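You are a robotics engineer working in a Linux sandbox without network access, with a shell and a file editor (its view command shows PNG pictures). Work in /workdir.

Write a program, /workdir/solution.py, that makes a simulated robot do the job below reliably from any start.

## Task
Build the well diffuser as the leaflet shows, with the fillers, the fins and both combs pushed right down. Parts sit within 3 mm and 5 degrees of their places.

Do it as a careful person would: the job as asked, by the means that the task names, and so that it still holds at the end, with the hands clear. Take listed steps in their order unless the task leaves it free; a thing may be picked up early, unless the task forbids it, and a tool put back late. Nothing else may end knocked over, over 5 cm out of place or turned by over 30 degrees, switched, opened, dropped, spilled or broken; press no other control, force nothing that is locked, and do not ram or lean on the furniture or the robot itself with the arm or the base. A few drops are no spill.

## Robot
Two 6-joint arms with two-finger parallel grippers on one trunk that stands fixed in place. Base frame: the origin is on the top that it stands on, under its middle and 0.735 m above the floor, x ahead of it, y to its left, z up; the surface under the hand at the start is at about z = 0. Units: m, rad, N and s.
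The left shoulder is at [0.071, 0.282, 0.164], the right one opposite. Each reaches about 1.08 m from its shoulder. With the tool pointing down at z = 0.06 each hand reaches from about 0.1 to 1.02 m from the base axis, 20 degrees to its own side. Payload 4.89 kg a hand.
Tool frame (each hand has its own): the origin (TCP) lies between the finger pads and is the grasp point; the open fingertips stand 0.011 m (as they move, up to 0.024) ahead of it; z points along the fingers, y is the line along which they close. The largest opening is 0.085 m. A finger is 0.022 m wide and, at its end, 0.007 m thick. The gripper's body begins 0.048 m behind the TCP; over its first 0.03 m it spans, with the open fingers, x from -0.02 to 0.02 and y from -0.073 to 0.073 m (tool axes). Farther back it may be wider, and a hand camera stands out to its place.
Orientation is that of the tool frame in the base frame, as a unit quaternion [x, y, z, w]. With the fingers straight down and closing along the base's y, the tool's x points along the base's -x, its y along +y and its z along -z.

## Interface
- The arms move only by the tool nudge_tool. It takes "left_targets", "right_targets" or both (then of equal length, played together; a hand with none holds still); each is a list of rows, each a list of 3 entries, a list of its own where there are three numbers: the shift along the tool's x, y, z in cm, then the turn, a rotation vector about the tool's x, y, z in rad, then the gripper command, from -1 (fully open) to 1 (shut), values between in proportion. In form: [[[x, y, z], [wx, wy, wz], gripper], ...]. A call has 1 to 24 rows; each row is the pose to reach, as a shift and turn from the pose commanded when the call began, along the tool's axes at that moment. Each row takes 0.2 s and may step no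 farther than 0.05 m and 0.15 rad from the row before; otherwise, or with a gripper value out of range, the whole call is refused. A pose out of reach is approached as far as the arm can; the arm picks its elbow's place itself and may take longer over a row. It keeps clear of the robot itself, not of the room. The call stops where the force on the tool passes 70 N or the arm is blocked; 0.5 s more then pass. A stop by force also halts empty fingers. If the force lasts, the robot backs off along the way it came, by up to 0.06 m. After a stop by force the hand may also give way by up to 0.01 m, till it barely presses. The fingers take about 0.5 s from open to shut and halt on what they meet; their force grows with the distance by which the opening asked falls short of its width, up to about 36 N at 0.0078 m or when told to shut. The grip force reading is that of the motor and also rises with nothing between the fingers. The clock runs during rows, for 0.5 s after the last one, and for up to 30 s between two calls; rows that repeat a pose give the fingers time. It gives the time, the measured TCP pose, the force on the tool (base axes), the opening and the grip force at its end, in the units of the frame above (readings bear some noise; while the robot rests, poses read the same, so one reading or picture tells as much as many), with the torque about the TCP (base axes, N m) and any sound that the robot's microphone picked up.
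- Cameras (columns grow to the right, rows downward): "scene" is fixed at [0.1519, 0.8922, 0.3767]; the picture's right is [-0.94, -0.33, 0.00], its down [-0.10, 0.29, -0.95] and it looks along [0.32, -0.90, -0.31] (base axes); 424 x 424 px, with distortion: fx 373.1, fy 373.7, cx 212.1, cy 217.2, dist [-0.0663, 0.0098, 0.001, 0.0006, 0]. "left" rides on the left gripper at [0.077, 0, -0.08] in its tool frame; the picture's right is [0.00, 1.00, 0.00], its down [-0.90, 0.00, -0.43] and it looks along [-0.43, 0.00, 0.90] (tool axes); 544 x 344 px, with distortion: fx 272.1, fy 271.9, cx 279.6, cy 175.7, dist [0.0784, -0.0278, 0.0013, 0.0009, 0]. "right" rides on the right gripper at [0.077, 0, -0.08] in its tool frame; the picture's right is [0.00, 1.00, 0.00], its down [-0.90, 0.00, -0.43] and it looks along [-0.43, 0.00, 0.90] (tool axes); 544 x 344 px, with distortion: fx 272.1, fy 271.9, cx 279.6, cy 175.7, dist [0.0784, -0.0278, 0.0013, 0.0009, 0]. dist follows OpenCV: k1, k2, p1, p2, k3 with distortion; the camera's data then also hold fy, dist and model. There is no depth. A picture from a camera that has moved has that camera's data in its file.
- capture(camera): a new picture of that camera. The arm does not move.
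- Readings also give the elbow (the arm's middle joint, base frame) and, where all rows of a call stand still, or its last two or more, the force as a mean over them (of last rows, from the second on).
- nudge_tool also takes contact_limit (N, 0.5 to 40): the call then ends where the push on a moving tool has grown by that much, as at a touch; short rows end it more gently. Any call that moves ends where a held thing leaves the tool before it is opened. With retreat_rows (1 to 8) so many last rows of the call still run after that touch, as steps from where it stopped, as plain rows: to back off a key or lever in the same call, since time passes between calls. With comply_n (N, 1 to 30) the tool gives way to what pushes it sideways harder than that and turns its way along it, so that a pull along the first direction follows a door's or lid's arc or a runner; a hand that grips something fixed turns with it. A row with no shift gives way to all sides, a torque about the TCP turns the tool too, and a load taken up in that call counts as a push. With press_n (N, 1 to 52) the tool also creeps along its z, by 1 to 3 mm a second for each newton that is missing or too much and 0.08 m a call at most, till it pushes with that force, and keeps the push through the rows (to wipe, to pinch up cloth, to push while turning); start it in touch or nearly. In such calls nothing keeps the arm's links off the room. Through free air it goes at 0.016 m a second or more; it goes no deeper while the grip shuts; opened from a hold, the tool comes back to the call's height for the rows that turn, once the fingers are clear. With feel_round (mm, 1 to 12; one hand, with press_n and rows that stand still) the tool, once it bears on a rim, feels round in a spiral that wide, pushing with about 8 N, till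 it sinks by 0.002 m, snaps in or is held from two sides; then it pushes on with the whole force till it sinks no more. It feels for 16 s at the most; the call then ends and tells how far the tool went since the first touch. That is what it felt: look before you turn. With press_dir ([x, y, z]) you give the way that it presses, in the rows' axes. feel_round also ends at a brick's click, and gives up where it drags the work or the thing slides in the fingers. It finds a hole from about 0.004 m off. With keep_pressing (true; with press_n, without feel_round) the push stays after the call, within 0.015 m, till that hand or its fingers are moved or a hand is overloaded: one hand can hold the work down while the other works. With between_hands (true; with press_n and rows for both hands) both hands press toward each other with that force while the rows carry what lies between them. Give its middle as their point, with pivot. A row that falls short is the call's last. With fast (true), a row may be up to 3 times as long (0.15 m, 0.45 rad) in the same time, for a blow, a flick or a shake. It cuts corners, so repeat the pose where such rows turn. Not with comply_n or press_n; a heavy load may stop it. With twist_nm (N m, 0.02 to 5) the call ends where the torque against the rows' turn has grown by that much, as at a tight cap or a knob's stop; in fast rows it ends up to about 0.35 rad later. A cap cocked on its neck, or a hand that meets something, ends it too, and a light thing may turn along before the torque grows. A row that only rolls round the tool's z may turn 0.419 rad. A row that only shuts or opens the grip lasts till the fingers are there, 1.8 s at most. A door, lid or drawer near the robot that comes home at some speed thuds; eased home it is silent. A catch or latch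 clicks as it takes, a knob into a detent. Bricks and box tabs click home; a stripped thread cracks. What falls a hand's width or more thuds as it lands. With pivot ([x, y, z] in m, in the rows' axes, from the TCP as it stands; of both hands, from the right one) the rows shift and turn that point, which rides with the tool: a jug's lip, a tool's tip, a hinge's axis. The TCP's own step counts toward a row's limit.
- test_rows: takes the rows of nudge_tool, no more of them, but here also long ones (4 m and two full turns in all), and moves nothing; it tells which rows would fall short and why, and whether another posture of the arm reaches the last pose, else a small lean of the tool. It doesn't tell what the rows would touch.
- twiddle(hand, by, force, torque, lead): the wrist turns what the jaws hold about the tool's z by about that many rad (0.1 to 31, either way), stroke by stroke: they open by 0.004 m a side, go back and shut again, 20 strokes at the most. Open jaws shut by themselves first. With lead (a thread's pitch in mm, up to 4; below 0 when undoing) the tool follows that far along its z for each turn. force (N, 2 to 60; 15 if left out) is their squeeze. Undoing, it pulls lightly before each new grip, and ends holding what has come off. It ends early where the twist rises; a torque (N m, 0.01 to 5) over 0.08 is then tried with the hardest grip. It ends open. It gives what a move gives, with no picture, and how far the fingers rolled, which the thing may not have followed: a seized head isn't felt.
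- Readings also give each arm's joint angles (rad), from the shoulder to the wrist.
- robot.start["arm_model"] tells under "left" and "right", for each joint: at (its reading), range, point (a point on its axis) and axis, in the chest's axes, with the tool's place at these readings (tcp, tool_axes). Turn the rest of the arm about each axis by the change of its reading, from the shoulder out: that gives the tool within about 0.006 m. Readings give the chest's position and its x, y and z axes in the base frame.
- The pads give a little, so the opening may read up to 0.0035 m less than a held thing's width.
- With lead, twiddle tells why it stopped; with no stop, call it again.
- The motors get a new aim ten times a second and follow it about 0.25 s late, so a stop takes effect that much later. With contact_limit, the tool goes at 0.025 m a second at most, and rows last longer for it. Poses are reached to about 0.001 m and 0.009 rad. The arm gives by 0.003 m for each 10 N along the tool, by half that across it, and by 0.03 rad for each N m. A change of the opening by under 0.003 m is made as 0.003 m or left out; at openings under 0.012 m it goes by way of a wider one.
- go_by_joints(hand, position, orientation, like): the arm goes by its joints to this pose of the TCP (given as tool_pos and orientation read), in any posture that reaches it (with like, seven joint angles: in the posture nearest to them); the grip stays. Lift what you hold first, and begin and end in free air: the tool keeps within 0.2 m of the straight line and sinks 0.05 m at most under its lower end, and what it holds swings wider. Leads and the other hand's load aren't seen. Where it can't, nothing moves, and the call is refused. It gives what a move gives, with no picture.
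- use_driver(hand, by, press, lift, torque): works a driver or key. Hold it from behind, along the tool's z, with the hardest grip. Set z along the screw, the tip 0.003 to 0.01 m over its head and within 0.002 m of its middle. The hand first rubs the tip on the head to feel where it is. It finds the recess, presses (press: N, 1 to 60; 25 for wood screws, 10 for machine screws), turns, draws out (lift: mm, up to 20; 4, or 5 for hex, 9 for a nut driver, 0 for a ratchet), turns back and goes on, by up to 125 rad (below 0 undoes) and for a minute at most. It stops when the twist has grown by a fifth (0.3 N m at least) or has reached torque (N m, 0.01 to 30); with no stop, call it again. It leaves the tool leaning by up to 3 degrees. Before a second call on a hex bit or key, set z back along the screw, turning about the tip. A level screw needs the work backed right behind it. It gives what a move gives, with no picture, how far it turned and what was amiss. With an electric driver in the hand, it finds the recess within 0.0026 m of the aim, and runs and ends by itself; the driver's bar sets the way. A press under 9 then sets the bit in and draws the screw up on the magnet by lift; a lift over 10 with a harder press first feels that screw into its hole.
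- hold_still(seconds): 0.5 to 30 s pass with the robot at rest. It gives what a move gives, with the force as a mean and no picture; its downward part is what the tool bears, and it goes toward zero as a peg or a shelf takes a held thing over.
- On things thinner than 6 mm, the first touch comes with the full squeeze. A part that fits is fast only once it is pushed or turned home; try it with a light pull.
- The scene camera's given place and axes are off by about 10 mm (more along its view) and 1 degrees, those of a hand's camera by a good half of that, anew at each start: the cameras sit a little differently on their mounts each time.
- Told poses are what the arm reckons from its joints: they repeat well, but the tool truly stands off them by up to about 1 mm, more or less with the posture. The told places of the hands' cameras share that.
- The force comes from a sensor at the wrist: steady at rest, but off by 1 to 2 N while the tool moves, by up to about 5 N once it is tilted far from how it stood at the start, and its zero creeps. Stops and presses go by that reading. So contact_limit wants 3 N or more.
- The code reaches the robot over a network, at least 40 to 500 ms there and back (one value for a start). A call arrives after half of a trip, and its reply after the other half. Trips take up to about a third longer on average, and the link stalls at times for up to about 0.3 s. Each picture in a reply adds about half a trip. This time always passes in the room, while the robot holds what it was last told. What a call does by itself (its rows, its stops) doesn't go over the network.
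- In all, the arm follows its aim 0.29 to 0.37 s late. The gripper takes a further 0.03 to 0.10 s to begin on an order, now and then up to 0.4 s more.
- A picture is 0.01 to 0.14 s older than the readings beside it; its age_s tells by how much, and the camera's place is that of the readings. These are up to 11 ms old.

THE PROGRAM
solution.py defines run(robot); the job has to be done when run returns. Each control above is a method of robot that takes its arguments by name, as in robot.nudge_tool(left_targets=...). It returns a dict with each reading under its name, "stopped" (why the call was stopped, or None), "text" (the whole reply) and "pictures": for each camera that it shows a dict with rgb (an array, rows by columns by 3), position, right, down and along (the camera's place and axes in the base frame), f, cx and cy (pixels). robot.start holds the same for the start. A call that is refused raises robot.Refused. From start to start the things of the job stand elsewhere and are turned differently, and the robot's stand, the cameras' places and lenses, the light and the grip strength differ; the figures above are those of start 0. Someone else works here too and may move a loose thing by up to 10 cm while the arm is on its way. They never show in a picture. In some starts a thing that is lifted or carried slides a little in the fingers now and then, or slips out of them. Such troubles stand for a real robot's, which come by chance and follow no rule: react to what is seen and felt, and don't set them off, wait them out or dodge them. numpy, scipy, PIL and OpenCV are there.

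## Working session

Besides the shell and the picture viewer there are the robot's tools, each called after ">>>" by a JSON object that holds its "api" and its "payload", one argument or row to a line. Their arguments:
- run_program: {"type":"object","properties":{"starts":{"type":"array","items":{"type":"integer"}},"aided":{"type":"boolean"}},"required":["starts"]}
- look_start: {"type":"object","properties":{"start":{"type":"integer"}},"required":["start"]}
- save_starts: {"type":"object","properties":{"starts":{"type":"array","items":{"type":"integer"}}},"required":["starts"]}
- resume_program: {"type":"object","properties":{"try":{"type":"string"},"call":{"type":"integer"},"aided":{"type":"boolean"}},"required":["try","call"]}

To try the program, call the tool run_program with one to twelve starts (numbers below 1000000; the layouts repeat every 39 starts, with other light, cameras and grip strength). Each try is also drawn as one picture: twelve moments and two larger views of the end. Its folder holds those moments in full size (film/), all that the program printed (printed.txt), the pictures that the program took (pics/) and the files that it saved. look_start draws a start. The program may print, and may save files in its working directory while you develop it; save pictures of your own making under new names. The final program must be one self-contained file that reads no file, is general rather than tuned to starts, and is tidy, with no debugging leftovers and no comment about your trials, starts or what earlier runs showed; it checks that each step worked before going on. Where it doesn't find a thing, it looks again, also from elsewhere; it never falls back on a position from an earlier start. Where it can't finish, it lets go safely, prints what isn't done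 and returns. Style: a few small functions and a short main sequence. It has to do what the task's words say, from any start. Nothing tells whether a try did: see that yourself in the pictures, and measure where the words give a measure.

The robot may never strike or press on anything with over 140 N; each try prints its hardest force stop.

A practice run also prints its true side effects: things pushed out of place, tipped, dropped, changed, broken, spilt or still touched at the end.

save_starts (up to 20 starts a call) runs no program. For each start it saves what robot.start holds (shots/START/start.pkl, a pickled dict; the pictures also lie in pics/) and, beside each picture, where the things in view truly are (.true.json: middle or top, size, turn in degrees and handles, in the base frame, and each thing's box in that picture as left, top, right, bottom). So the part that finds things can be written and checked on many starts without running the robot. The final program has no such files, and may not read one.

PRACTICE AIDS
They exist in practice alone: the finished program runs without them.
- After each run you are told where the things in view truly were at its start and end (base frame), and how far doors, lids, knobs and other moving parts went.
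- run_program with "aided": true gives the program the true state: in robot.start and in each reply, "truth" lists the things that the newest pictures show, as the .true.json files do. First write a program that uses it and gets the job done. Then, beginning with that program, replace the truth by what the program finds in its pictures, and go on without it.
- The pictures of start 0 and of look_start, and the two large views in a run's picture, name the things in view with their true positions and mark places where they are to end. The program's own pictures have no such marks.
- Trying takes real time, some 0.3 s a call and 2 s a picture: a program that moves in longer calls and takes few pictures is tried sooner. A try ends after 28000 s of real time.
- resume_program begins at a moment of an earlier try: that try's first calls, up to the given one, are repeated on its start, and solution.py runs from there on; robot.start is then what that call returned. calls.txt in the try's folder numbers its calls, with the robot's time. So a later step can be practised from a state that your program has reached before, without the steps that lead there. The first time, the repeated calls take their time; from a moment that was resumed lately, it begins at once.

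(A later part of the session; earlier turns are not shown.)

>>> {"api": "run_program", "payload": {
  "starts": [168,169,170,171,172,173,174,175,176,177,178,179]
}}

```text
start 168: the program ran to its end; ended at 995 s after 668 calls; force stops 0; side effects: none; picture: runs/073_start168/film.png
truly, at the start (base frame, m): grooved backboard middle [0.319, 0.018, 0.016], turned -170.0 degrees; low well filler middle [0.216, -0.146, 0.012], turned -85.0 degrees; low well filler middle [0.276, -0.206, 0.012], turned -76.0 degrees; middling well filler middle [0.213, -0.283, 0.018], turned -113.0 degrees; middling well filler middle [0.417, -0.126, 0.018], turned -77.0 degrees; high well filler middle [0.419, -0.242, 0.024], turned 72.0 degrees; plywood fin middle [0.344, 0.384, 0.045], turned 4.0 degrees; plywood fin middle [0.346, 0.356, 0.045], turned 4.0 degrees; plywood fin middle [0.348, 0.329, 0.045], turned 4.0 degrees; plywood fin middle [0.35, 0.301, 0.045], turned 4.0 degrees; plywood fin middle [0.352, 0.273, 0.045], turned 4.0 degrees; plywood fin middle [0.354, 0.245, 0.045], turned 4.0 degrees; plywood fin middle [0.356, 0.217, 0.045], turned 4.0 degrees; plywood fin middle [0.358, 0.189, 0.045], turned 4.0 degrees; walnut comb middle [0.411, -0.38, 0.04], turned -34.0 degrees; walnut comb middle [0.391, -0.41, 0.04], turned -34.0 degrees
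truly, at the end (base frame, m): grooved backboard middle [0.319, 0.019, 0.016], turned -171.0 degrees; low well filler middle [0.218, 0.002, 0.03], turned 9.0 degrees; low well filler middle [0.419, 0.036, 0.03], turned 9.0 degrees; middling well filler middle [0.352, 0.025, 0.036], turned 9.0 degrees; middling well filler middle [0.285, 0.014, 0.036], turned 9.0 degrees; high well filler middle [0.319, 0.02, 0.042], turned -171.0 degrees; plywood fin middle [0.436, 0.039, 0.045], turned -81.0 degrees; plywood fin middle [0.403, 0.033, 0.045], turned -81.0 degrees; plywood fin middle [0.369, 0.028, 0.045], turned -81.0 degrees; plywood fin middle [0.336, 0.022, 0.045], turned -80.0 degrees; plywood fin middle [0.302, 0.017, 0.045], turned -80.0 degrees; plywood fin middle [0.269, 0.011, 0.045], turned -80.0 degrees; plywood fin middle [0.235, 0.005, 0.045], turned -80.0 degrees; plywood fin middle [0.201, 0.0, 0.045], turned -80.0 degrees; walnut comb middle [0.328, -0.034, 0.05], turned 9.0 degrees; walnut comb middle [0.31, 0.072, 0.05], turned 10.0 degrees

start 169: the program ran to its end; ended at 929 s after 700 calls; force stops 0; side effects: none; picture: runs/073_start169/film.png
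truly, at the start (base frame, m): grooved backboard middle [0.346, 0.043, 0.016], turned -180.0 degrees; low well filler middle [0.281, -0.075, 0.012], turned -95.0 degrees; low well filler middle [0.289, -0.204, 0.012], turned -107.0 degrees; middling well filler middle [0.166, -0.187, 0.018], turned -119.0 degrees; middling well filler middle [0.413, -0.096, 0.018], turned -93.0 degrees; high well filler middle [0.408, -0.203, 0.024], turned -119.0 degrees; plywood fin middle [0.388, 0.506, 0.045], turned 14.0 degrees; plywood fin middle [0.395, 0.478, 0.045], turned 14.0 degrees; plywood fin middle [0.402, 0.451, 0.045], turned 14.0 degrees; plywood fin middle [0.408, 0.424, 0.045], turned 14.0 degrees; plywood fin middle [0.415, 0.397, 0.045], turned 14.0 degrees; plywood fin middle [0.422, 0.37, 0.045], turned 14.0 degrees; plywood fin middle [0.429, 0.343, 0.045], turned 14.0 degrees; plywood fin middle [0.435, 0.315, 0.045], turned 14.0 degrees; walnut comb middle [0.333, -0.296, 0.04], turned -2.0 degrees; walnut comb middle [0.332, -0.332, 0.04], turned -2.0 degrees
truly, at the end (base frame, m): grooved backboard middle [0.346, 0.046, 0.016], turned -180.0 degrees; low well filler middle [0.244, 0.045, 0.03], turned 0.0 degrees; low well filler middle [0.448, 0.046, 0.03], turned 0.0 degrees; middling well filler middle [0.38, 0.045, 0.036], turned 0.0 degrees; middling well filler middle [0.312, 0.045, 0.036], turned 0.0 degrees; high well filler middle [0.346, 0.045, 0.042], turned 0.0 degrees; plywood fin middle [0.465, 0.046, 0.045], turned -90.0 degrees; plywood fin middle [0.431, 0.046, 0.045], turned -90.0 degrees; plywood fin middle [0.397, 0.046, 0.045], turned -90.0 degrees; plywood fin middle [0.363, 0.046, 0.045], turned -90.0 degrees; plywood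 fin middle [0.329, 0.046, 0.045], turned -90.0 degrees; plywood fin middle [0.295, 0.046, 0.045], turned -90.0 degrees; plywood fin middle [0.261, 0.045, 0.045], turned -90.0 degrees; plywood fin middle [0.227, 0.045, 0.045], turned -90.0 degrees; walnut comb middle [0.346, -0.008, 0.05], turned 0.0 degrees; walnut comb middle [0.345, 0.1, 0.05], turned -180.0 degrees

start 170: the program ran to its end; ended at 926 s after 663 calls; force stops 0; side effects: none; picture: runs/073_start170/film.png
truly, at the start (base frame, m): grooved backboard middle [0.426, 0.036, 0.016], turned -92.0 degrees; low well filler middle [0.188, -0.039, 0.012], turned -89.0 degrees; low well filler middle [0.279, -0.16, 0.012], turned -139.0 degrees; middling well filler middle [0.148, -0.249, 0.018], turned -85.0 degrees; middling well filler middle [0.467, -0.17, 0.018], turned -105.0 degrees; high well filler middle [0.431, -0.258, 0.024], turned -121.0 degrees; plywood fin middle [0.473, 0.404, 0.045], turned -30.0 degrees; plywood fin middle [0.459, 0.379, 0.045], turned -30.0 degrees; plywood fin middle [0.445, 0.355, 0.045], turned -30.0 degrees; plywood fin middle [0.431, 0.331, 0.045], turned -30.0 degrees; plywood fin middle [0.417, 0.306, 0.045], turned -30.0 degrees; plywood fin middle [0.404, 0.282, 0.045], turned -30.0 degrees; plywood fin middle [0.39, 0.258, 0.045], turned -30.0 degrees; plywood fin middle [0.376, 0.234, 0.045], turned -30.0 degrees; walnut comb middle [0.38, -0.382, 0.04], turned -17.0 degrees; walnut comb middle [0.369, -0.416, 0.04], turned -17.0 degrees
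truly, at the end (base frame, m): grooved backboard middle [0.423, 0.037, 0.016], turned -93.0 degrees; low well filler middle [0.428, 0.139, 0.03], turned -93.0 degrees; low well filler middle [0.419, -0.065, 0.03], turned -93.0 degrees; middling well filler middle [0.425, 0.071, 0.036], turned -93.0 degrees; middling well filler middle [0.422, 0.003, 0.036], turned -92.0 degrees; high well filler middle [0.423, 0.037, 0.042], turned -92.0 degrees; plywood fin middle [0.428, 0.156, 0.045], turned -3.0 degrees; plywood fin middle [0.427, 0.122, 0.045], turned -3.0 degrees; plywood fin middle [0.425, 0.088, 0.045], turned -3.0 degrees; plywood fin middle [0.424, 0.054, 0.045], turned -3.0 degrees; plywood fin middle [0.423, 0.02, 0.045], turned -3.0 degrees; plywood fin middle [0.421, -0.014, 0.045], turned -3.0 degrees; plywood fin middle [0.42, -0.048, 0.045], turned -3.0 degrees; plywood fin middle [0.418, -0.082, 0.045], turned -3.0 degrees; walnut comb middle [0.477, 0.034, 0.05], turned 87.0 degrees; walnut comb middle [0.369, 0.04, 0.05], turned 87.0 degrees

start 171: the program ran to its end; ended at 986 s after 731 calls; force stops 0; side effects: none; picture: runs/073_start171/film.png
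truly, at the start (base frame, m): grooved backboard middle [0.257, 0.029, 0.016], turned 161.0 degrees; middling well filler middle [0.397, -0.155, 0.018], turned -109.0 degrees; high well filler middle [0.424, -0.279, 0.024], turned -84.0 degrees; plywood fin middle [0.29, 0.388, 0.045], turned 12.0 degrees; plywood fin middle [0.295, 0.361, 0.045], turned 12.0 degrees; plywood fin middle [0.301, 0.333, 0.045], turned 12.0 degrees; plywood fin middle [0.307, 0.306, 0.045], turned 12.0 degrees; plywood fin middle [0.312, 0.279, 0.045], turned 12.0 degrees; plywood fin middle [0.318, 0.251, 0.045], turned 12.0 degrees; plywood fin middle [0.324, 0.224, 0.045], turned 12.0 degrees; plywood fin middle [0.329, 0.196, 0.045], turned 12.0 degrees; walnut comb middle [0.387, -0.419, 0.04], turned -14.0 degrees; walnut comb middle [0.378, -0.454, 0.04], turned -14.0 degrees; leaflet middle [0.575, 0.043, 0.133], turned -93.0 degrees; four-inch tile block middle [0.485, 0.617, 0.051], turned -91.0 degrees; slotted fin holder middle [0.31, 0.292, 0.013], turned -78.0 degrees
truly, at the end (base frame, m): grooved backboard middle [0.258, 0.031, 0.016], turned 161.0 degrees; low well filler middle [0.354, -0.002, 0.03], turned -19.0 degrees; low well filler middle [0.161, 0.064, 0.03], turned -19.0 degrees; middling well filler middle [0.225, 0.042, 0.036], turned 161.0 degrees; middling well filler middle [0.29, 0.02, 0.036], turned -19.0 degrees; high well filler middle [0.257, 0.031, 0.042], turned -19.0 degrees; plywood fin middle [0.145, 0.071, 0.045], turned -109.0 degrees; plywood fin middle [0.177, 0.06, 0.045], turned 71.0 degrees; plywood fin middle [0.209, 0.049, 0.045], turned -109.0 degrees; plywood fin middle [0.241, 0.037, 0.045], turned -109.0 degrees; plywood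 fin middle [0.273, 0.026, 0.045], turned -109.0 degrees; plywood fin middle [0.306, 0.015, 0.045], turned -109.0 degrees; plywood fin middle [0.338, 0.004, 0.045], turned -109.0 degrees; plywood fin middle [0.37, -0.007, 0.045], turned -109.0 degrees; walnut comb middle [0.275, 0.083, 0.05], turned -19.0 degrees; walnut comb middle [0.24, -0.019, 0.05], turned -19.0 degrees

start 172: the program ran to its end; ended at 880 s after 659 calls; force stops 0; side effects: none; picture: runs/073_start172/film.png
truly, at the start (base frame, m): grooved backboard middle [0.369, 0.117, 0.016], turned 156.0 degrees; low well filler middle [0.362, -0.059, 0.012], turned -69.0 degrees; low well filler middle [0.288, -0.156, 0.012], turned -101.0 degrees; middling well filler middle [0.155, -0.167, 0.018], turned -78.0 degrees; middling well filler middle [0.412, -0.151, 0.018], turned -72.0 degrees; high well filler middle [0.543, -0.202, 0.024], turned -73.0 degrees; plywood fin middle [0.369, 0.529, 0.045], turned -12.0 degrees; plywood fin middle [0.363, 0.502, 0.045], turned -12.0 degrees; plywood fin middle [0.357, 0.474, 0.045], turned -12.0 degrees; plywood fin middle [0.351, 0.447, 0.045], turned -12.0 degrees; plywood fin middle [0.345, 0.419, 0.045], turned -12.0 degrees; plywood fin middle [0.34, 0.392, 0.045], turned -12.0 degrees; plywood fin middle [0.334, 0.365, 0.045], turned -12.0 degrees; plywood fin middle [0.328, 0.337, 0.045], turned -12.0 degrees; walnut comb middle [0.294, -0.313, 0.04], turned -20.0 degrees; walnut comb middle [0.282, -0.347, 0.04], turned -20.0 degrees
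truly, at the end (base frame, m): grooved backboard middle [0.368, 0.115, 0.016], turned 156.0 degrees; low well filler middle [0.461, 0.074, 0.03], turned 156.0 degrees; low well filler middle [0.274, 0.156, 0.03], turned -24.0 degrees; middling well filler middle [0.337, 0.129, 0.036], turned -24.0 degrees; middling well filler middle [0.399, 0.101, 0.036], turned -24.0 degrees; high well filler middle [0.368, 0.115, 0.042], turned -24.0 degrees; plywood fin middle [0.259, 0.162, 0.045], turned -114.0 degrees; plywood fin middle [0.29, 0.149, 0.045], turned -114.0 degrees; plywood fin middle [0.321, 0.135, 0.045], turned -114.0 degrees; plywood fin middle [0.352, 0.121, 0.045], turned -114.0 degrees; plywood fin middle [0.383, 0.107, 0.045], turned -114.0 degrees; plywood fin middle [0.414, 0.094, 0.045], turned -114.0 degrees; plywood fin middle [0.445, 0.08, 0.045], turned -114.0 degrees; plywood fin middle [0.477, 0.066, 0.045], turned -114.0 degrees; walnut comb middle [0.39, 0.164, 0.05], turned 156.0 degrees; walnut comb middle [0.346, 0.065, 0.05], turned -24.0 degrees

start 173: the program ran to its end; ended at 921 s after 713 calls; force stops 0; side effects: none; picture: runs/073_start173/film.png
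truly, at the start (base frame, m): grooved backboard middle [0.218, -0.068, 0.016], turned -150.0 degrees; low well filler middle [0.261, -0.237, 0.012], turned -85.0 degrees; low well filler middle [0.217, -0.34, 0.012], turned -105.0 degrees; middling well filler middle [0.411, -0.275, 0.018], turned -82.0 degrees; high well filler middle [0.371, -0.373, 0.024], turned 64.0 degrees; plywood fin middle [0.4, 0.353, 0.045], turned -15.0 degrees; plywood fin middle [0.393, 0.325, 0.045], turned -15.0 degrees; plywood fin middle [0.386, 0.298, 0.045], turned -15.0 degrees; plywood fin middle [0.379, 0.271, 0.045], turned -15.0 degrees; plywood fin middle [0.372, 0.244, 0.045], turned -15.0 degrees; plywood fin middle [0.365, 0.217, 0.045], turned -15.0 degrees; plywood fin middle [0.357, 0.19, 0.045], turned -15.0 degrees; plywood fin middle [0.35, 0.163, 0.045], turned -15.0 degrees; walnut comb middle [0.343, -0.478, 0.04], turned -2.0 degrees; walnut comb middle [0.341, -0.514, 0.04], turned -2.0 degrees; leaflet middle [0.587, 0.014, 0.133], turned -87.0 degrees
truly, at the end (base frame, m): grooved backboard middle [0.218, -0.065, 0.016], turned -150.0 degrees; low well filler middle [0.129, -0.116, 0.03], turned 29.0 degrees; low well filler middle [0.306, -0.015, 0.03], turned 29.0 degrees; middling well filler middle [0.188, -0.082, 0.036], turned -151.0 degrees; middling well filler middle [0.247, -0.049, 0.036], turned -151.0 degrees; high well filler middle [0.217, -0.066, 0.042], turned -151.0 degrees; plywood fin middle [0.321, -0.006, 0.045], turned -60.0 degrees; plywood fin middle [0.291, -0.023, 0.045], turned -60.0 degrees; plywood fin middle [0.262, -0.04, 0.045], turned -60.0 degrees; plywood fin middle [0.232, -0.056, 0.045], turned -60.0 degrees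; plywood fin middle [0.202, -0.073, 0.045], turned -60.0 degrees; plywood fin middle [0.173, -0.09, 0.045], turned -60.0 degrees; plywood fin middle [0.143, -0.107, 0.045], turned -60.0 degrees; plywood fin middle [0.114, -0.124, 0.045], turned -60.0 degrees; walnut comb middle [0.244, -0.112, 0.05], turned 30.0 degrees; walnut comb middle [0.191, -0.018, 0.05], turned 30.0 degrees

start 174: the program ran to its end; ended at 1191 s after 766 calls; force stops 0; side effects: none; picture: runs/073_start174/film.png
truly, at the start (base frame, m): grooved backboard middle [0.289, 0.098, 0.016], turned 19.0 degrees; low well filler middle [0.212, -0.071, 0.012], turned -87.0 degrees; low well filler middle [0.223, -0.152, 0.012], turned -118.0 degrees; middling well filler middle [0.212, -0.24, 0.018], turned -93.0 degrees; middling well filler middle [0.382, -0.135, 0.018], turned 2.0 degrees; high well filler middle [0.5, -0.214, 0.024], turned -84.0 degrees; plywood fin middle [0.336, 0.515, 0.045], turned 7.0 degrees; plywood fin middle [0.34, 0.487, 0.045], turned 7.0 degrees; plywood fin middle [0.343, 0.459, 0.045], turned 7.0 degrees; plywood fin middle [0.347, 0.432, 0.045], turned 7.0 degrees; plywood fin middle [0.35, 0.404, 0.045], turned 7.0 degrees; plywood fin middle [0.354, 0.376, 0.045], turned 7.0 degrees; plywood fin middle [0.357, 0.348, 0.045], turned 7.0 degrees; plywood fin middle [0.361, 0.321, 0.045], turned 7.0 degrees; walnut comb middle [0.442, -0.27, 0.04], turned -4.0 degrees; walnut comb middle [0.44, -0.306, 0.04], turned -4.0 degrees
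truly, at the end (base frame, m): grooved backboard middle [0.289, 0.1, 0.016], turned 19.0 degrees; low well filler middle [0.193, 0.067, 0.03], turned -161.0 degrees; low well filler middle [0.386, 0.132, 0.03], turned 19.0 degrees; middling well filler middle [0.321, 0.11, 0.036], turned -161.0 degrees; middling well filler middle [0.258, 0.088, 0.036], turned 19.0 degrees; high well filler middle [0.289, 0.099, 0.042], turned 19.0 degrees; plywood fin middle [0.402, 0.138, 0.045], turned -71.0 degrees; plywood fin middle [0.37, 0.127, 0.045], turned -71.0 degrees; plywood fin middle [0.338, 0.116, 0.045], turned -71.0 degrees; plywood fin middle [0.306, 0.105, 0.045], turned -71.0 degrees; plywood fin middle [0.273, 0.094, 0.045], turned -71.0 degrees; plywood fin middle [0.241, 0.083, 0.045], turned -71.0 degrees; plywood fin middle [0.209, 0.072, 0.045], turned -71.0 degrees; plywood fin middle [0.177, 0.061, 0.045], turned -71.0 degrees; walnut comb middle [0.307, 0.048, 0.05], turned 19.0 degrees; walnut comb middle [0.272, 0.15, 0.05], turned 19.0 degrees

start 175: the program ran to its end; ended at 444 s after 311 calls; force stops 0; side effects: none; picture: runs/073_start175/film.png
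truly, at the start (base frame, m): grooved backboard middle [0.344, -0.523, 0.016], turned 90.0 degrees; low well filler middle [0.087, -0.595, 0.012], turned -90.0 degrees; low well filler middle [0.137, -0.697, 0.012], turned -131.0 degrees; middling well filler middle [0.076, -0.807, 0.018], turned -90.0 degrees; middling well filler middle [0.33, -0.761, 0.018], turned -107.0 degrees; high well filler middle [0.349, -0.825, 0.024], turned -82.0 degrees; plywood fin middle [0.247, -0.091, 0.045], turned 0.0 degrees; plywood fin middle [0.247, -0.119, 0.045], turned 0.0 degrees; plywood fin middle [0.247, -0.147, 0.045], turned 0.0 degrees; plywood fin middle [0.247, -0.175, 0.045], turned 0.0 degrees; plywood fin middle [0.246, -0.203, 0.045], turned 0.0 degrees; plywood fin middle [0.246, -0.231, 0.045], turned 0.0 degrees; plywood fin middle [0.246, -0.259, 0.045], turned 0.0 degrees; plywood fin middle [0.246, -0.287, 0.045], turned 0.0 degrees; walnut comb middle [0.109, -0.905, 0.04], turned -7.0 degrees; walnut comb middle [0.105, -0.941, 0.04], turned -7.0 degrees
truly, at the end (base frame, m): grooved backboard middle [0.343, -0.523, 0.016], turned 90.0 degrees; low well filler middle [0.343, -0.625, 0.03], turned -90.0 degrees; low well filler middle [0.344, -0.421, 0.03], turned -90.0 degrees; middling well filler middle [0.344, -0.023, 0.018], turned 100.0 degrees; middling well filler middle [0.343, -0.557, 0.036], turned -90.0 degrees; high well filler middle [0.349, -0.825, 0.024], turned -82.0 degrees; plywood fin middle [0.247, -0.091, 0.045], turned 0.0 degrees; plywood fin middle [0.247, -0.119, 0.045], turned 0.0 degrees; plywood fin middle [0.247, -0.147, 0.045], turned 0.0 degrees; plywood fin middle [0.247, -0.175, 0.045], turned 0.0 degrees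; plywood fin middle [0.246, -0.203, 0.045], turned 0.0 degrees; plywood fin middle [0.246, -0.231, 0.045], turned 0.0 degrees; plywood fin middle [0.246, -0.259, 0.045], turned 0.0 degrees; plywood fin middle [0.246, -0.287, 0.045], turned 0.0 degrees; walnut comb middle [0.109, -0.905, 0.04], turned -7.0 degrees; walnut comb middle [0.105, -0.941, 0.04], turned -7.0 degrees
Not finished: a middling filler does not go in. Still to go in: middling filler, high filler, fin, fin, fin, fin, fin, fin, fin, fin, comb, comb

start 176: the program ran to its end; ended at 1093 s after 658 calls; force stops 0; side effects: none; picture: runs/073_start176/film.png
truly, at the start (base frame, m): grooved backboard middle [0.312, 0.107, 0.016], turned -3.0 degrees; middling well filler middle [0.145, -0.161, 0.018], turned -77.0 degrees; middling well filler middle [0.427, -0.12, 0.018], turned -75.0 degrees; high well filler middle [0.421, -0.231, 0.024], turned 131.0 degrees; plywood fin middle [0.29, 0.48, 0.045], turned 21.0 degrees; plywood fin middle [0.3, 0.454, 0.045], turned 21.0 degrees; plywood fin middle [0.309, 0.428, 0.045], turned 21.0 degrees; plywood fin middle [0.319, 0.402, 0.045], turned 21.0 degrees; plywood fin middle [0.329, 0.375, 0.045], turned 21.0 degrees; plywood fin middle [0.339, 0.349, 0.045], turned 21.0 degrees; plywood fin middle [0.349, 0.323, 0.045], turned 21.0 degrees; plywood fin middle [0.359, 0.297, 0.045], turned 21.0 degrees; walnut comb middle [0.294, -0.331, 0.04], turned 1.0 degrees; walnut comb middle [0.295, -0.367, 0.04], turned 1.0 degrees; four-inch tile block middle [0.536, 0.717, 0.051], turned -91.0 degrees; three-inch tile block middle [0.457, 0.727, 0.038], turned -101.0 degrees
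truly, at the end (base frame, m): grooved backboard middle [0.311, 0.113, 0.016], turned -3.0 degrees; low well filler middle [0.413, 0.109, 0.03], turned -3.0 degrees; low well filler middle [0.21, 0.118, 0.03], turned -3.0 degrees; middling well filler middle [0.277, 0.115, 0.036], turned -3.0 degrees; middling well filler middle [0.345, 0.112, 0.036], turned -2.0 degrees; high well filler middle [0.311, 0.113, 0.042], turned 178.0 degrees; plywood fin middle [0.192, 0.119, 0.045], turned -93.0 degrees; plywood fin middle [0.226, 0.118, 0.045], turned -93.0 degrees; plywood fin middle [0.26, 0.116, 0.045], turned -93.0 degrees; plywood fin middle [0.294, 0.115, 0.045], turned -93.0 degrees; plywood fin middle [0.328, 0.113, 0.045], turned -93.0 degrees; plywood fin middle [0.362, 0.112, 0.045], turned -93.0 degrees; plywood fin middle [0.396, 0.11, 0.045], turned -93.0 degrees; plywood fin middle [0.43, 0.109, 0.045], turned -93.0 degrees; walnut comb middle [0.313, 0.168, 0.05], turned 178.0 degrees; walnut comb middle [0.309, 0.06, 0.05], turned 177.0 degrees

start 177: the program ran to its end; ended at 980 s after 640 calls; force stops 0; side effects: none; picture: runs/073_start177/film.png
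truly, at the start (base frame, m): grooved backboard middle [0.31, 0.015, 0.016], turned 20.0 degrees; low well filler middle [0.288, -0.139, 0.012], turned -88.0 degrees; low well filler middle [0.253, -0.199, 0.012], turned -96.0 degrees; middling well filler middle [0.256, -0.272, 0.018], turned -109.0 degrees; middling well filler middle [0.423, -0.158, 0.018], turned -113.0 degrees; high well filler middle [0.401, -0.281, 0.024], turned -99.0 degrees; plywood fin middle [0.474, 0.401, 0.045], turned -12.0 degrees; plywood fin middle [0.469, 0.373, 0.045], turned -12.0 degrees; plywood fin middle [0.463, 0.346, 0.045], turned -12.0 degrees; plywood fin middle [0.458, 0.318, 0.045], turned -12.0 degrees; plywood fin middle [0.452, 0.291, 0.045], turned -12.0 degrees; plywood fin middle [0.447, 0.264, 0.045], turned -12.0 degrees; plywood fin middle [0.441, 0.236, 0.045], turned -12.0 degrees; plywood fin middle [0.435, 0.209, 0.045], turned -12.0 degrees; walnut comb middle [0.463, -0.363, 0.04], turned 9.0 degrees; walnut comb middle [0.469, -0.399, 0.04], turned 9.0 degrees
truly, at the end (base frame, m): grooved backboard middle [0.309, 0.017, 0.016], turned 20.0 degrees; low well filler middle [0.213, -0.018, 0.03], turned 20.0 degrees; low well filler middle [0.405, 0.051, 0.03], turned 19.0 degrees; middling well filler middle [0.341, 0.028, 0.036], turned 20.0 degrees; middling well filler middle [0.277, 0.005, 0.036], turned 20.0 degrees; high well filler middle [0.309, 0.016, 0.042], turned 20.0 degrees; plywood fin middle [0.421, 0.057, 0.045], turned -70.0 degrees; plywood fin middle [0.389, 0.045, 0.045], turned -70.0 degrees; plywood fin middle [0.357, 0.034, 0.045], turned -70.0 degrees; plywood fin middle [0.325, 0.023, 0.045], turned -70.0 degrees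; plywood fin middle [0.293, 0.011, 0.045], turned -70.0 degrees; plywood fin middle [0.26, 0.0, 0.045], turned -70.0 degrees; plywood fin middle [0.228, -0.011, 0.045], turned -70.0 degrees; plywood fin middle [0.196, -0.023, 0.045], turned -70.0 degrees; walnut comb middle [0.327, -0.034, 0.05], turned 20.0 degrees; walnut comb middle [0.29, 0.068, 0.05], turned 20.0 degrees

start 178: the program ran to its end; ended at 873 s after 664 calls; force stops 0; side effects: none; picture: runs/073_start178/film.png
truly, at the start (base frame, m): grooved backboard middle [0.347, 0.075, 0.016], turned -88.0 degrees; low well filler middle [0.212, 0.078, 0.012], turned 2.0 degrees; low well filler middle [0.146, -0.099, 0.012], turned -103.0 degrees; middling well filler middle [0.316, -0.227, 0.018], turned -82.0 degrees; middling well filler middle [0.381, -0.121, 0.018], turned -92.0 degrees; high well filler middle [0.456, -0.176, 0.024], turned -94.0 degrees; plywood fin middle [0.338, 0.514, 0.045], turned 12.0 degrees; plywood fin middle [0.344, 0.486, 0.045], turned 12.0 degrees; plywood fin middle [0.35, 0.459, 0.045], turned 12.0 degrees; plywood fin middle [0.355, 0.431, 0.045], turned 12.0 degrees; plywood fin middle [0.361, 0.404, 0.045], turned 12.0 degrees; plywood fin middle [0.367, 0.377, 0.045], turned 12.0 degrees; plywood fin middle [0.372, 0.349, 0.045], turned 12.0 degrees; plywood fin middle [0.378, 0.322, 0.045], turned 12.0 degrees; walnut comb middle [0.215, -0.3, 0.04], turned -10.0 degrees; walnut comb middle [0.209, -0.335, 0.04], turned -10.0 degrees
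truly, at the end (base frame, m): grooved backboard middle [0.338, 0.074, 0.016], turned -88.0 degrees; low well filler middle [0.343, -0.028, 0.03], turned 92.0 degrees; low well filler middle [0.334, 0.176, 0.03], turned -88.0 degrees; middling well filler middle [0.337, 0.108, 0.036], turned -88.0 degrees; middling well filler middle [0.34, 0.04, 0.036], turned -88.0 degrees; high well filler middle [0.338, 0.074, 0.042], turned -88.0 degrees; plywood fin middle [0.334, 0.193, 0.045], turned 2.0 degrees; plywood fin middle [0.335, 0.159, 0.045], turned 2.0 degrees; plywood fin middle [0.336, 0.125, 0.045], turned 2.0 degrees; plywood fin middle [0.338, 0.091, 0.045], turned 2.0 degrees; plywood fin middle [0.339, 0.057, 0.045], turned 2.0 degrees; plywood fin middle [0.34, 0.023, 0.045], turned 2.0 degrees; plywood fin middle [0.342, -0.011, 0.045], turned 2.0 degrees; plywood fin middle [0.343, -0.045, 0.045], turned 2.0 degrees; walnut comb middle [0.392, 0.076, 0.05], turned -88.0 degrees; walnut comb middle [0.284, 0.071, 0.05], turned 92.0 degrees

start 179: the program ran to its end; ended at 824 s after 611 calls; force stops 0; side effects: none; picture: runs/073_start179/film.png
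truly, at the start (base frame, m): grooved backboard middle [0.266, 0.123, 0.016], turned -166.0 degrees; low well filler middle [0.244, -0.029, 0.012], turned 98.0 degrees; low well filler middle [0.291, -0.143, 0.012], turned -81.0 degrees; middling well filler middle [0.318, -0.225, 0.018], turned -106.0 degrees; middling well filler middle [0.391, -0.076, 0.018], turned -13.0 degrees; high well filler middle [0.43, -0.205, 0.024], turned 26.0 degrees; plywood fin middle [0.448, 0.496, 0.045], turned 3.0 degrees; plywood fin middle [0.45, 0.468, 0.045], turned 3.0 degrees; plywood fin middle [0.451, 0.44, 0.045], turned 3.0 degrees; plywood fin middle [0.453, 0.412, 0.045], turned 3.0 degrees; plywood fin middle [0.455, 0.384, 0.045], turned 3.0 degrees; plywood fin middle [0.457, 0.356, 0.045], turned 3.0 degrees; plywood fin middle [0.458, 0.328, 0.045], turned 3.0 degrees; plywood fin middle [0.46, 0.301, 0.045], turned 3.0 degrees; walnut comb middle [0.293, -0.33, 0.04], turned -19.0 degrees; walnut comb middle [0.282, -0.364, 0.04], turned -19.0 degrees
truly, at the end (base frame, m): grooved backboard middle [0.265, 0.126, 0.016], turned -166.0 degrees; low well filler middle [0.166, 0.101, 0.03], turned 14.0 degrees; low well filler middle [0.364, 0.151, 0.03], turned 14.0 degrees; middling well filler middle [0.298, 0.134, 0.036], turned 14.0 degrees; middling well filler middle [0.232, 0.118, 0.036], turned -166.0 degrees; high well filler middle [0.265, 0.126, 0.042], turned 14.0 degrees; plywood fin middle [0.381, 0.155, 0.045], turned -76.0 degrees; plywood fin middle [0.348, 0.147, 0.045], turned -76.0 degrees; plywood fin middle [0.315, 0.139, 0.045], turned -76.0 degrees; plywood fin middle [0.282, 0.131, 0.045], turned -76.0 degrees; plywood fin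 middle [0.249, 0.122, 0.045], turned -76.0 degrees; plywood fin middle [0.216, 0.114, 0.045], turned -76.0 degrees; plywood fin middle [0.183, 0.105, 0.045], turned -76.0 degrees; plywood fin middle [0.15, 0.097, 0.045], turned -76.0 degrees; walnut comb middle [0.293, -0.33, 0.04], turned -19.0 degrees; walnut comb middle [0.282, -0.364, 0.04], turned -19.0 degrees
Not finished: the comb cannot be carried to the board. Still to go in: comb, comb
```

View /workdir/runs/073_start175/film.png

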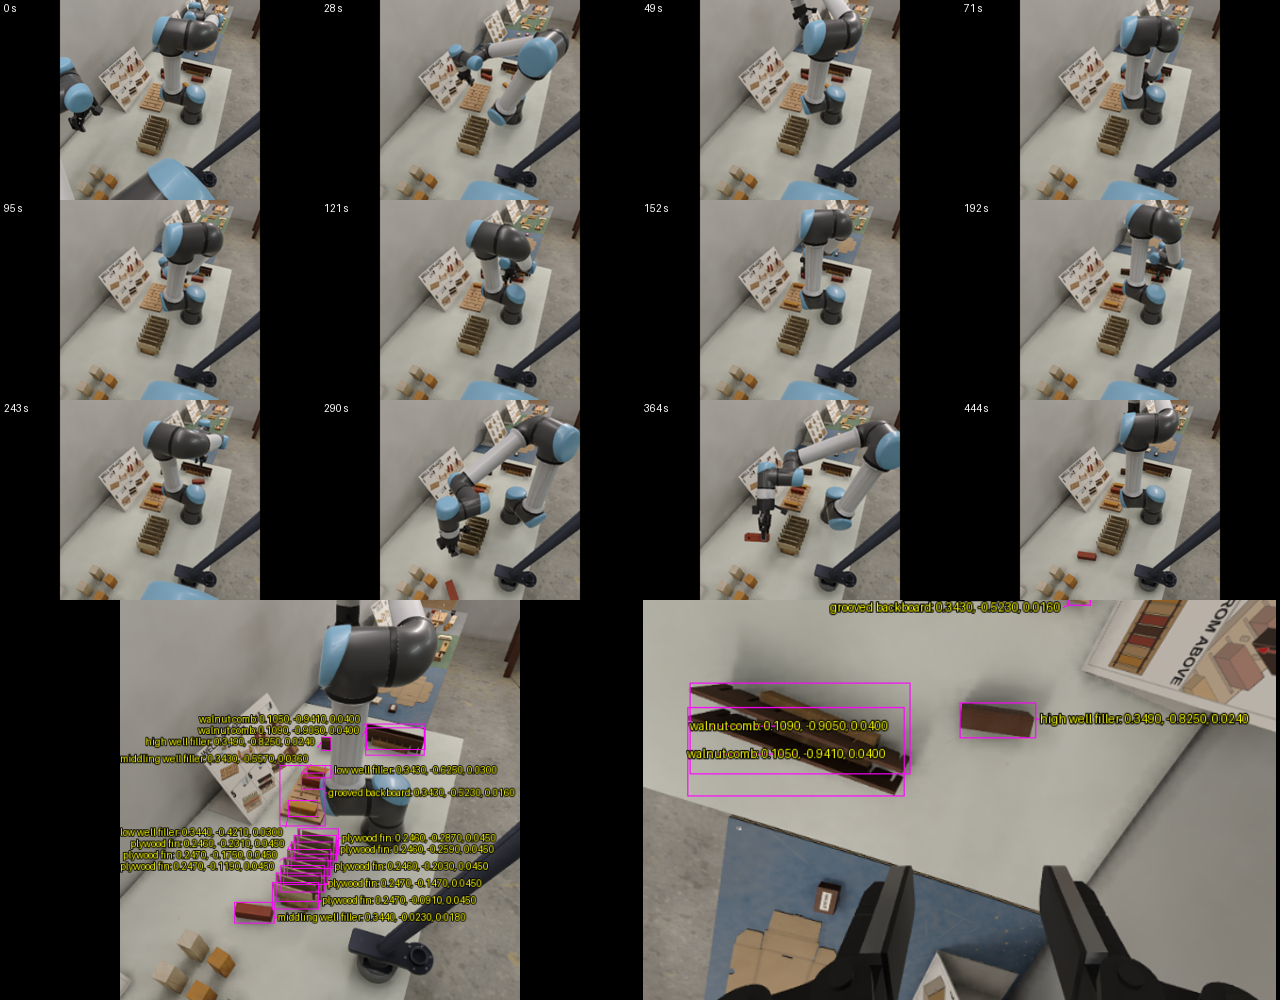

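View /workdir/runs/073_start179/film.png

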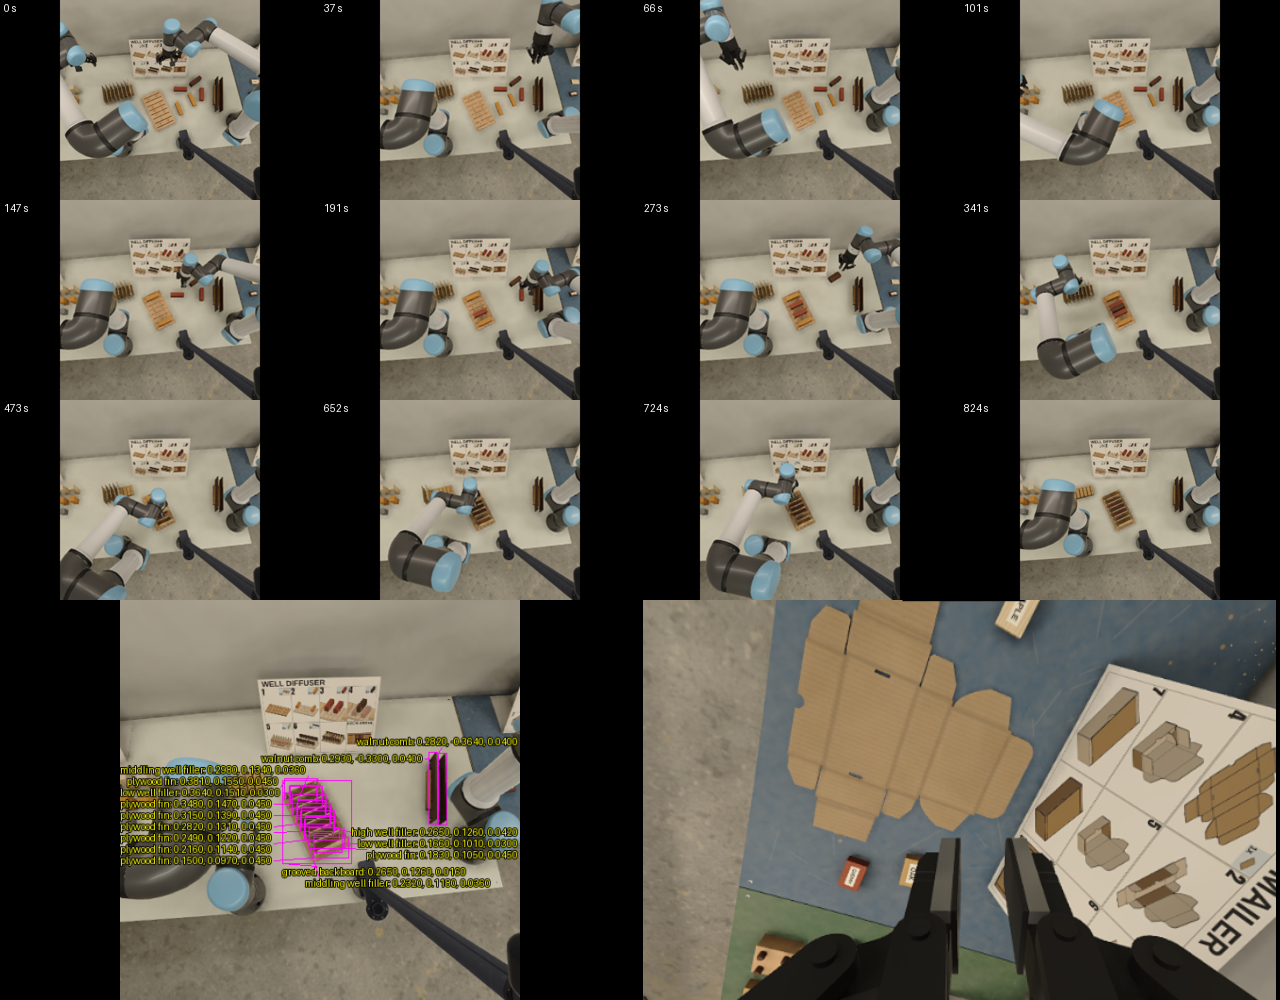

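```bash
cd /workdir; ls runs/073_start175; tail -70 runs/073_start175/calls.txt | cut -c1-200; echo; tail -50 runs/073_start179/calls.txt | cut -c1-200; cat dev/n.sh; cat dev/build.sh
```

```text
calls.txt
film
film.png
pics
printed.txt
solution.py
242 316.4 s nudge_tool
243 316.6 s capture
244 316.9 s test_rows
245 319.8 s nudge_tool
246 319.9 s capture
247 320.3 s test_rows
248 323.9 s nudge_tool
249 324.1 s capture
250 324.4 s test_rows
251 328.0 s nudge_tool
252 328.2 s capture
253 328.5 s test_rows
254 330.9 s nudge_tool
255 331.1 s capture
256 331.4 s test_rows
257 334.3 s nudge_tool
258 334.4 s capture
259 334.8 s test_rows
260 339.8 s nudge_tool
261 341.7 s nudge_tool
262 341.9 s capture
263 347.2 s test_rows
264 347.4 s test_rows
265 350.3 s nudge_tool
266 352.3 s nudge_tool
267 354.8 s nudge_tool
268 356.6 s nudge_tool
269 358.1 s nudge_tool
270 358.3 s test_rows
271 363.9 s nudge_tool
272 364.2 s test_rows
273 364.4 s test_rows
274 370.0 s nudge_tool
275 370.2 s capture
276 370.6 s test_rows
277 376.2 s nudge_tool
278 376.4 s test_rows
279 381.8 s nudge_tool
280 385.4 s nudge_tool
281 385.7 s test_rows
282 385.9 s test_rows
283 391.1 s nudge_tool
284 395.1 s nudge_tool
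285 395.4 s capture
286 397.7 s nudge_tool
287 398.7 s nudge_tool
288 399.8 s nudge_tool
289 402.2 s nudge_tool
290 403.7 s nudge_tool
291 404.7 s nudge_tool
292 405.9 s nudge_tool
293 407.9 s nudge_tool
294 408.1 s test_rows
295 408.2 s test_rows
296 408.4 s test_rows
297 413.9 s nudge_tool
298 418.9 s nudge_tool
299 419.1 s test_rows
300 419.3 s test_rows
301 419.5 s test_rows
302 419.7 s test_rows
303 425.4 s nudge_tool
304 430.8 s nudge_tool
305 432.0 s nudge_tool
306 434.0 s nudge_tool
307 434.2 s test_rows
308 434.4 s test_rows
309 434.6 s test_rows
310 440.3 s nudge_tool
311 444.3 s nudge_tool

562 752.1 s capture
563 754.7 s nudge_tool
564 755.7 s nudge_tool
565 758.6 s nudge_tool
566 762.0 s nudge_tool
567 764.9 s nudge_tool
568 766.2 s nudge_tool
569 768.2 s nudge_tool
570 769.1 s nudge_tool
571 770.6 s nudge_tool
572 771.8 s nudge_tool
573 772.9 s nudge_tool
574 775.0 s nudge_tool
575 775.1 s capture
576 776.6 s test_rows
577 778.1 s nudge_tool
578 778.2 s capture
579 778.3 s test_rows
580 779.8 s nudge_tool
581 780.1 s test_rows
582 785.7 s nudge_tool
583 787.4 s nudge_tool
584 787.5 s test_rows
585 787.6 s test_rows
586 787.7 s test_rows
587 787.7 s test_rows
588 787.8 s test_rows
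589 793.1 s nudge_tool
590 797.1 s nudge_tool
591 797.1 s capture
592 797.2 s test_rows
593 797.3 s test_rows
594 797.4 s test_rows
595 798.9 s nudge_tool
596 799.0 s capture
597 799.1 s test_rows
598 800.6 s nudge_tool
599 803.0 s nudge_tool
600 804.0 s nudge_tool
601 804.9 s nudge_tool
602 807.2 s nudge_tool
603 808.4 s nudge_tool
604 809.7 s nudge_tool
605 809.8 s test_rows
606 811.8 s nudge_tool
607 812.8 s nudge_tool
608 814.7 s nudge_tool
609 814.8 s test_rows
610 820.3 s nudge_tool
611 824.5 s nudge_tool
#!/bin/bash
# n.sh [run] : notes of a run (newest by default)
d=${1:-$(ls -d /workdir/runs/*/ | tail -1)}; [ -d "$d" ] || d=$(ls -d /workdir/runs/*$1 | tail -1); sed 's/  */ /g; s/\[ /[/g; s/ \]/]/g' $d/notes.txt | cut -c1-170
#!/bin/bash
# build.sh [extra.py] : development build with notes and recording;  build.sh final : clean build
cd /workdir
if [ "$1" = final ]; then cat src/[a-z]_*.py | grep -v '#D$' > solution.py
else cat src/[a-z]_*.py $1 dev/trace.py > solution.py; fi
python3 -m py_compile solution.py && wc -l solution.py
```

```bash
cd /workdir; dev/build.sh
```

```text
1710 solution.py
```

>>> {"api": "run_program", "payload": {
  "starts": [175,179]
}}

```text
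start 175: the program ran to its end; ended at 1146 s after 822 calls; force stops 0; side effects: none; picture: runs/074_start175/film.png
truly, at the start (base frame, m): grooved backboard middle [0.344, -0.523, 0.016], turned 90.0 degrees; low well filler middle [0.087, -0.595, 0.012], turned -90.0 degrees; low well filler middle [0.137, -0.697, 0.012], turned -131.0 degrees; middling well filler middle [0.076, -0.807, 0.018], turned -90.0 degrees; middling well filler middle [0.33, -0.761, 0.018], turned -107.0 degrees; high well filler middle [0.349, -0.825, 0.024], turned -82.0 degrees; plywood fin middle [0.247, -0.091, 0.045], turned 0.0 degrees; plywood fin middle [0.247, -0.119, 0.045], turned 0.0 degrees; plywood fin middle [0.247, -0.147, 0.045], turned 0.0 degrees; plywood fin middle [0.247, -0.175, 0.045], turned 0.0 degrees; plywood fin middle [0.246, -0.203, 0.045], turned 0.0 degrees; plywood fin middle [0.246, -0.231, 0.045], turned 0.0 degrees; plywood fin middle [0.246, -0.259, 0.045], turned 0.0 degrees; plywood fin middle [0.246, -0.287, 0.045], turned 0.0 degrees; walnut comb middle [0.109, -0.905, 0.04], turned -7.0 degrees; walnut comb middle [0.105, -0.941, 0.04], turned -7.0 degrees
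truly, at the end (base frame, m): grooved backboard middle [0.342, -0.524, 0.016], turned 90.0 degrees; low well filler middle [0.343, -0.626, 0.03], turned -90.0 degrees; low well filler middle [0.341, -0.422, 0.03], turned -89.0 degrees; middling well filler middle [0.342, -0.49, 0.036], turned 90.0 degrees; middling well filler middle [0.343, -0.558, 0.036], turned -90.0 degrees; high well filler middle [0.342, -0.524, 0.042], turned -90.0 degrees; plywood fin middle [0.341, -0.405, 0.045], turned 0.0 degrees; plywood fin middle [0.342, -0.439, 0.045], turned 0.0 degrees; plywood fin middle [0.342, -0.473, 0.045], turned 0.0 degrees; plywood fin middle [0.342, -0.507, 0.045], turned 0.0 degrees; plywood fin middle [0.342, -0.541, 0.045], turned 0.0 degrees; plywood fin middle [0.343, -0.575, 0.045], turned 0.0 degrees; plywood fin middle [0.343, -0.609, 0.045], turned 0.0 degrees; plywood fin middle [0.343, -0.643, 0.045], turned 0.0 degrees; walnut comb middle [0.396, -0.524, 0.05], turned 90.0 degrees; walnut comb middle [0.288, -0.524, 0.05], turned 90.0 degrees

start 179: the program ran to its end; ended at 265 s after 187 calls; force stops 0; side effects: none; picture: runs/074_start179/film.png
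truly, at the start (base frame, m): grooved backboard middle [0.266, 0.123, 0.016], turned -166.0 degrees; low well filler middle [0.244, -0.029, 0.012], turned 98.0 degrees; low well filler middle [0.291, -0.143, 0.012], turned -81.0 degrees; middling well filler middle [0.318, -0.225, 0.018], turned -106.0 degrees; middling well filler middle [0.391, -0.076, 0.018], turned -13.0 degrees; high well filler middle [0.43, -0.205, 0.024], turned 26.0 degrees; plywood fin middle [0.448, 0.496, 0.045], turned 3.0 degrees; plywood fin middle [0.45, 0.468, 0.045], turned 3.0 degrees; plywood fin middle [0.451, 0.44, 0.045], turned 3.0 degrees; plywood fin middle [0.453, 0.412, 0.045], turned 3.0 degrees; plywood fin middle [0.455, 0.384, 0.045], turned 3.0 degrees; plywood fin middle [0.457, 0.356, 0.045], turned 3.0 degrees; plywood fin middle [0.458, 0.328, 0.045], turned 3.0 degrees; plywood fin middle [0.46, 0.301, 0.045], turned 3.0 degrees; walnut comb middle [0.293, -0.33, 0.04], turned -19.0 degrees; walnut comb middle [0.282, -0.364, 0.04], turned -19.0 degrees
truly, at the end (base frame, m): grooved backboard middle [0.267, 0.123, 0.016], turned -166.0 degrees; low well filler middle [0.168, 0.099, 0.03], turned 14.0 degrees; low well filler middle [0.366, 0.148, 0.03], turned 14.0 degrees; middling well filler middle [0.318, -0.225, 0.018], turned -106.0 degrees; middling well filler middle [0.345, -0.019, 0.018], turned 104.0 degrees; high well filler middle [0.43, -0.205, 0.024], turned 26.0 degrees; plywood fin middle [0.448, 0.496, 0.045], turned 3.0 degrees; plywood fin middle [0.45, 0.468, 0.045], turned 3.0 degrees; plywood fin middle [0.451, 0.44, 0.045], turned 3.0 degrees; plywood fin middle [0.453, 0.412, 0.045], turned 3.0 degrees; plywood fin middle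 [0.455, 0.384, 0.045], turned 3.0 degrees; plywood fin middle [0.457, 0.356, 0.045], turned 3.0 degrees; plywood fin middle [0.458, 0.328, 0.045], turned 3.0 degrees; plywood fin middle [0.46, 0.301, 0.045], turned 3.0 degrees; walnut comb middle [0.293, -0.33, 0.04], turned -19.0 degrees; walnut comb middle [0.282, -0.364, 0.04], turned -19.0 degrees
Not finished: the right arm cannot make room. Still to go in: middling filler, middling filler, high filler, fin, fin, fin, fin, fin, fin, fin, fin, comb, comb
```

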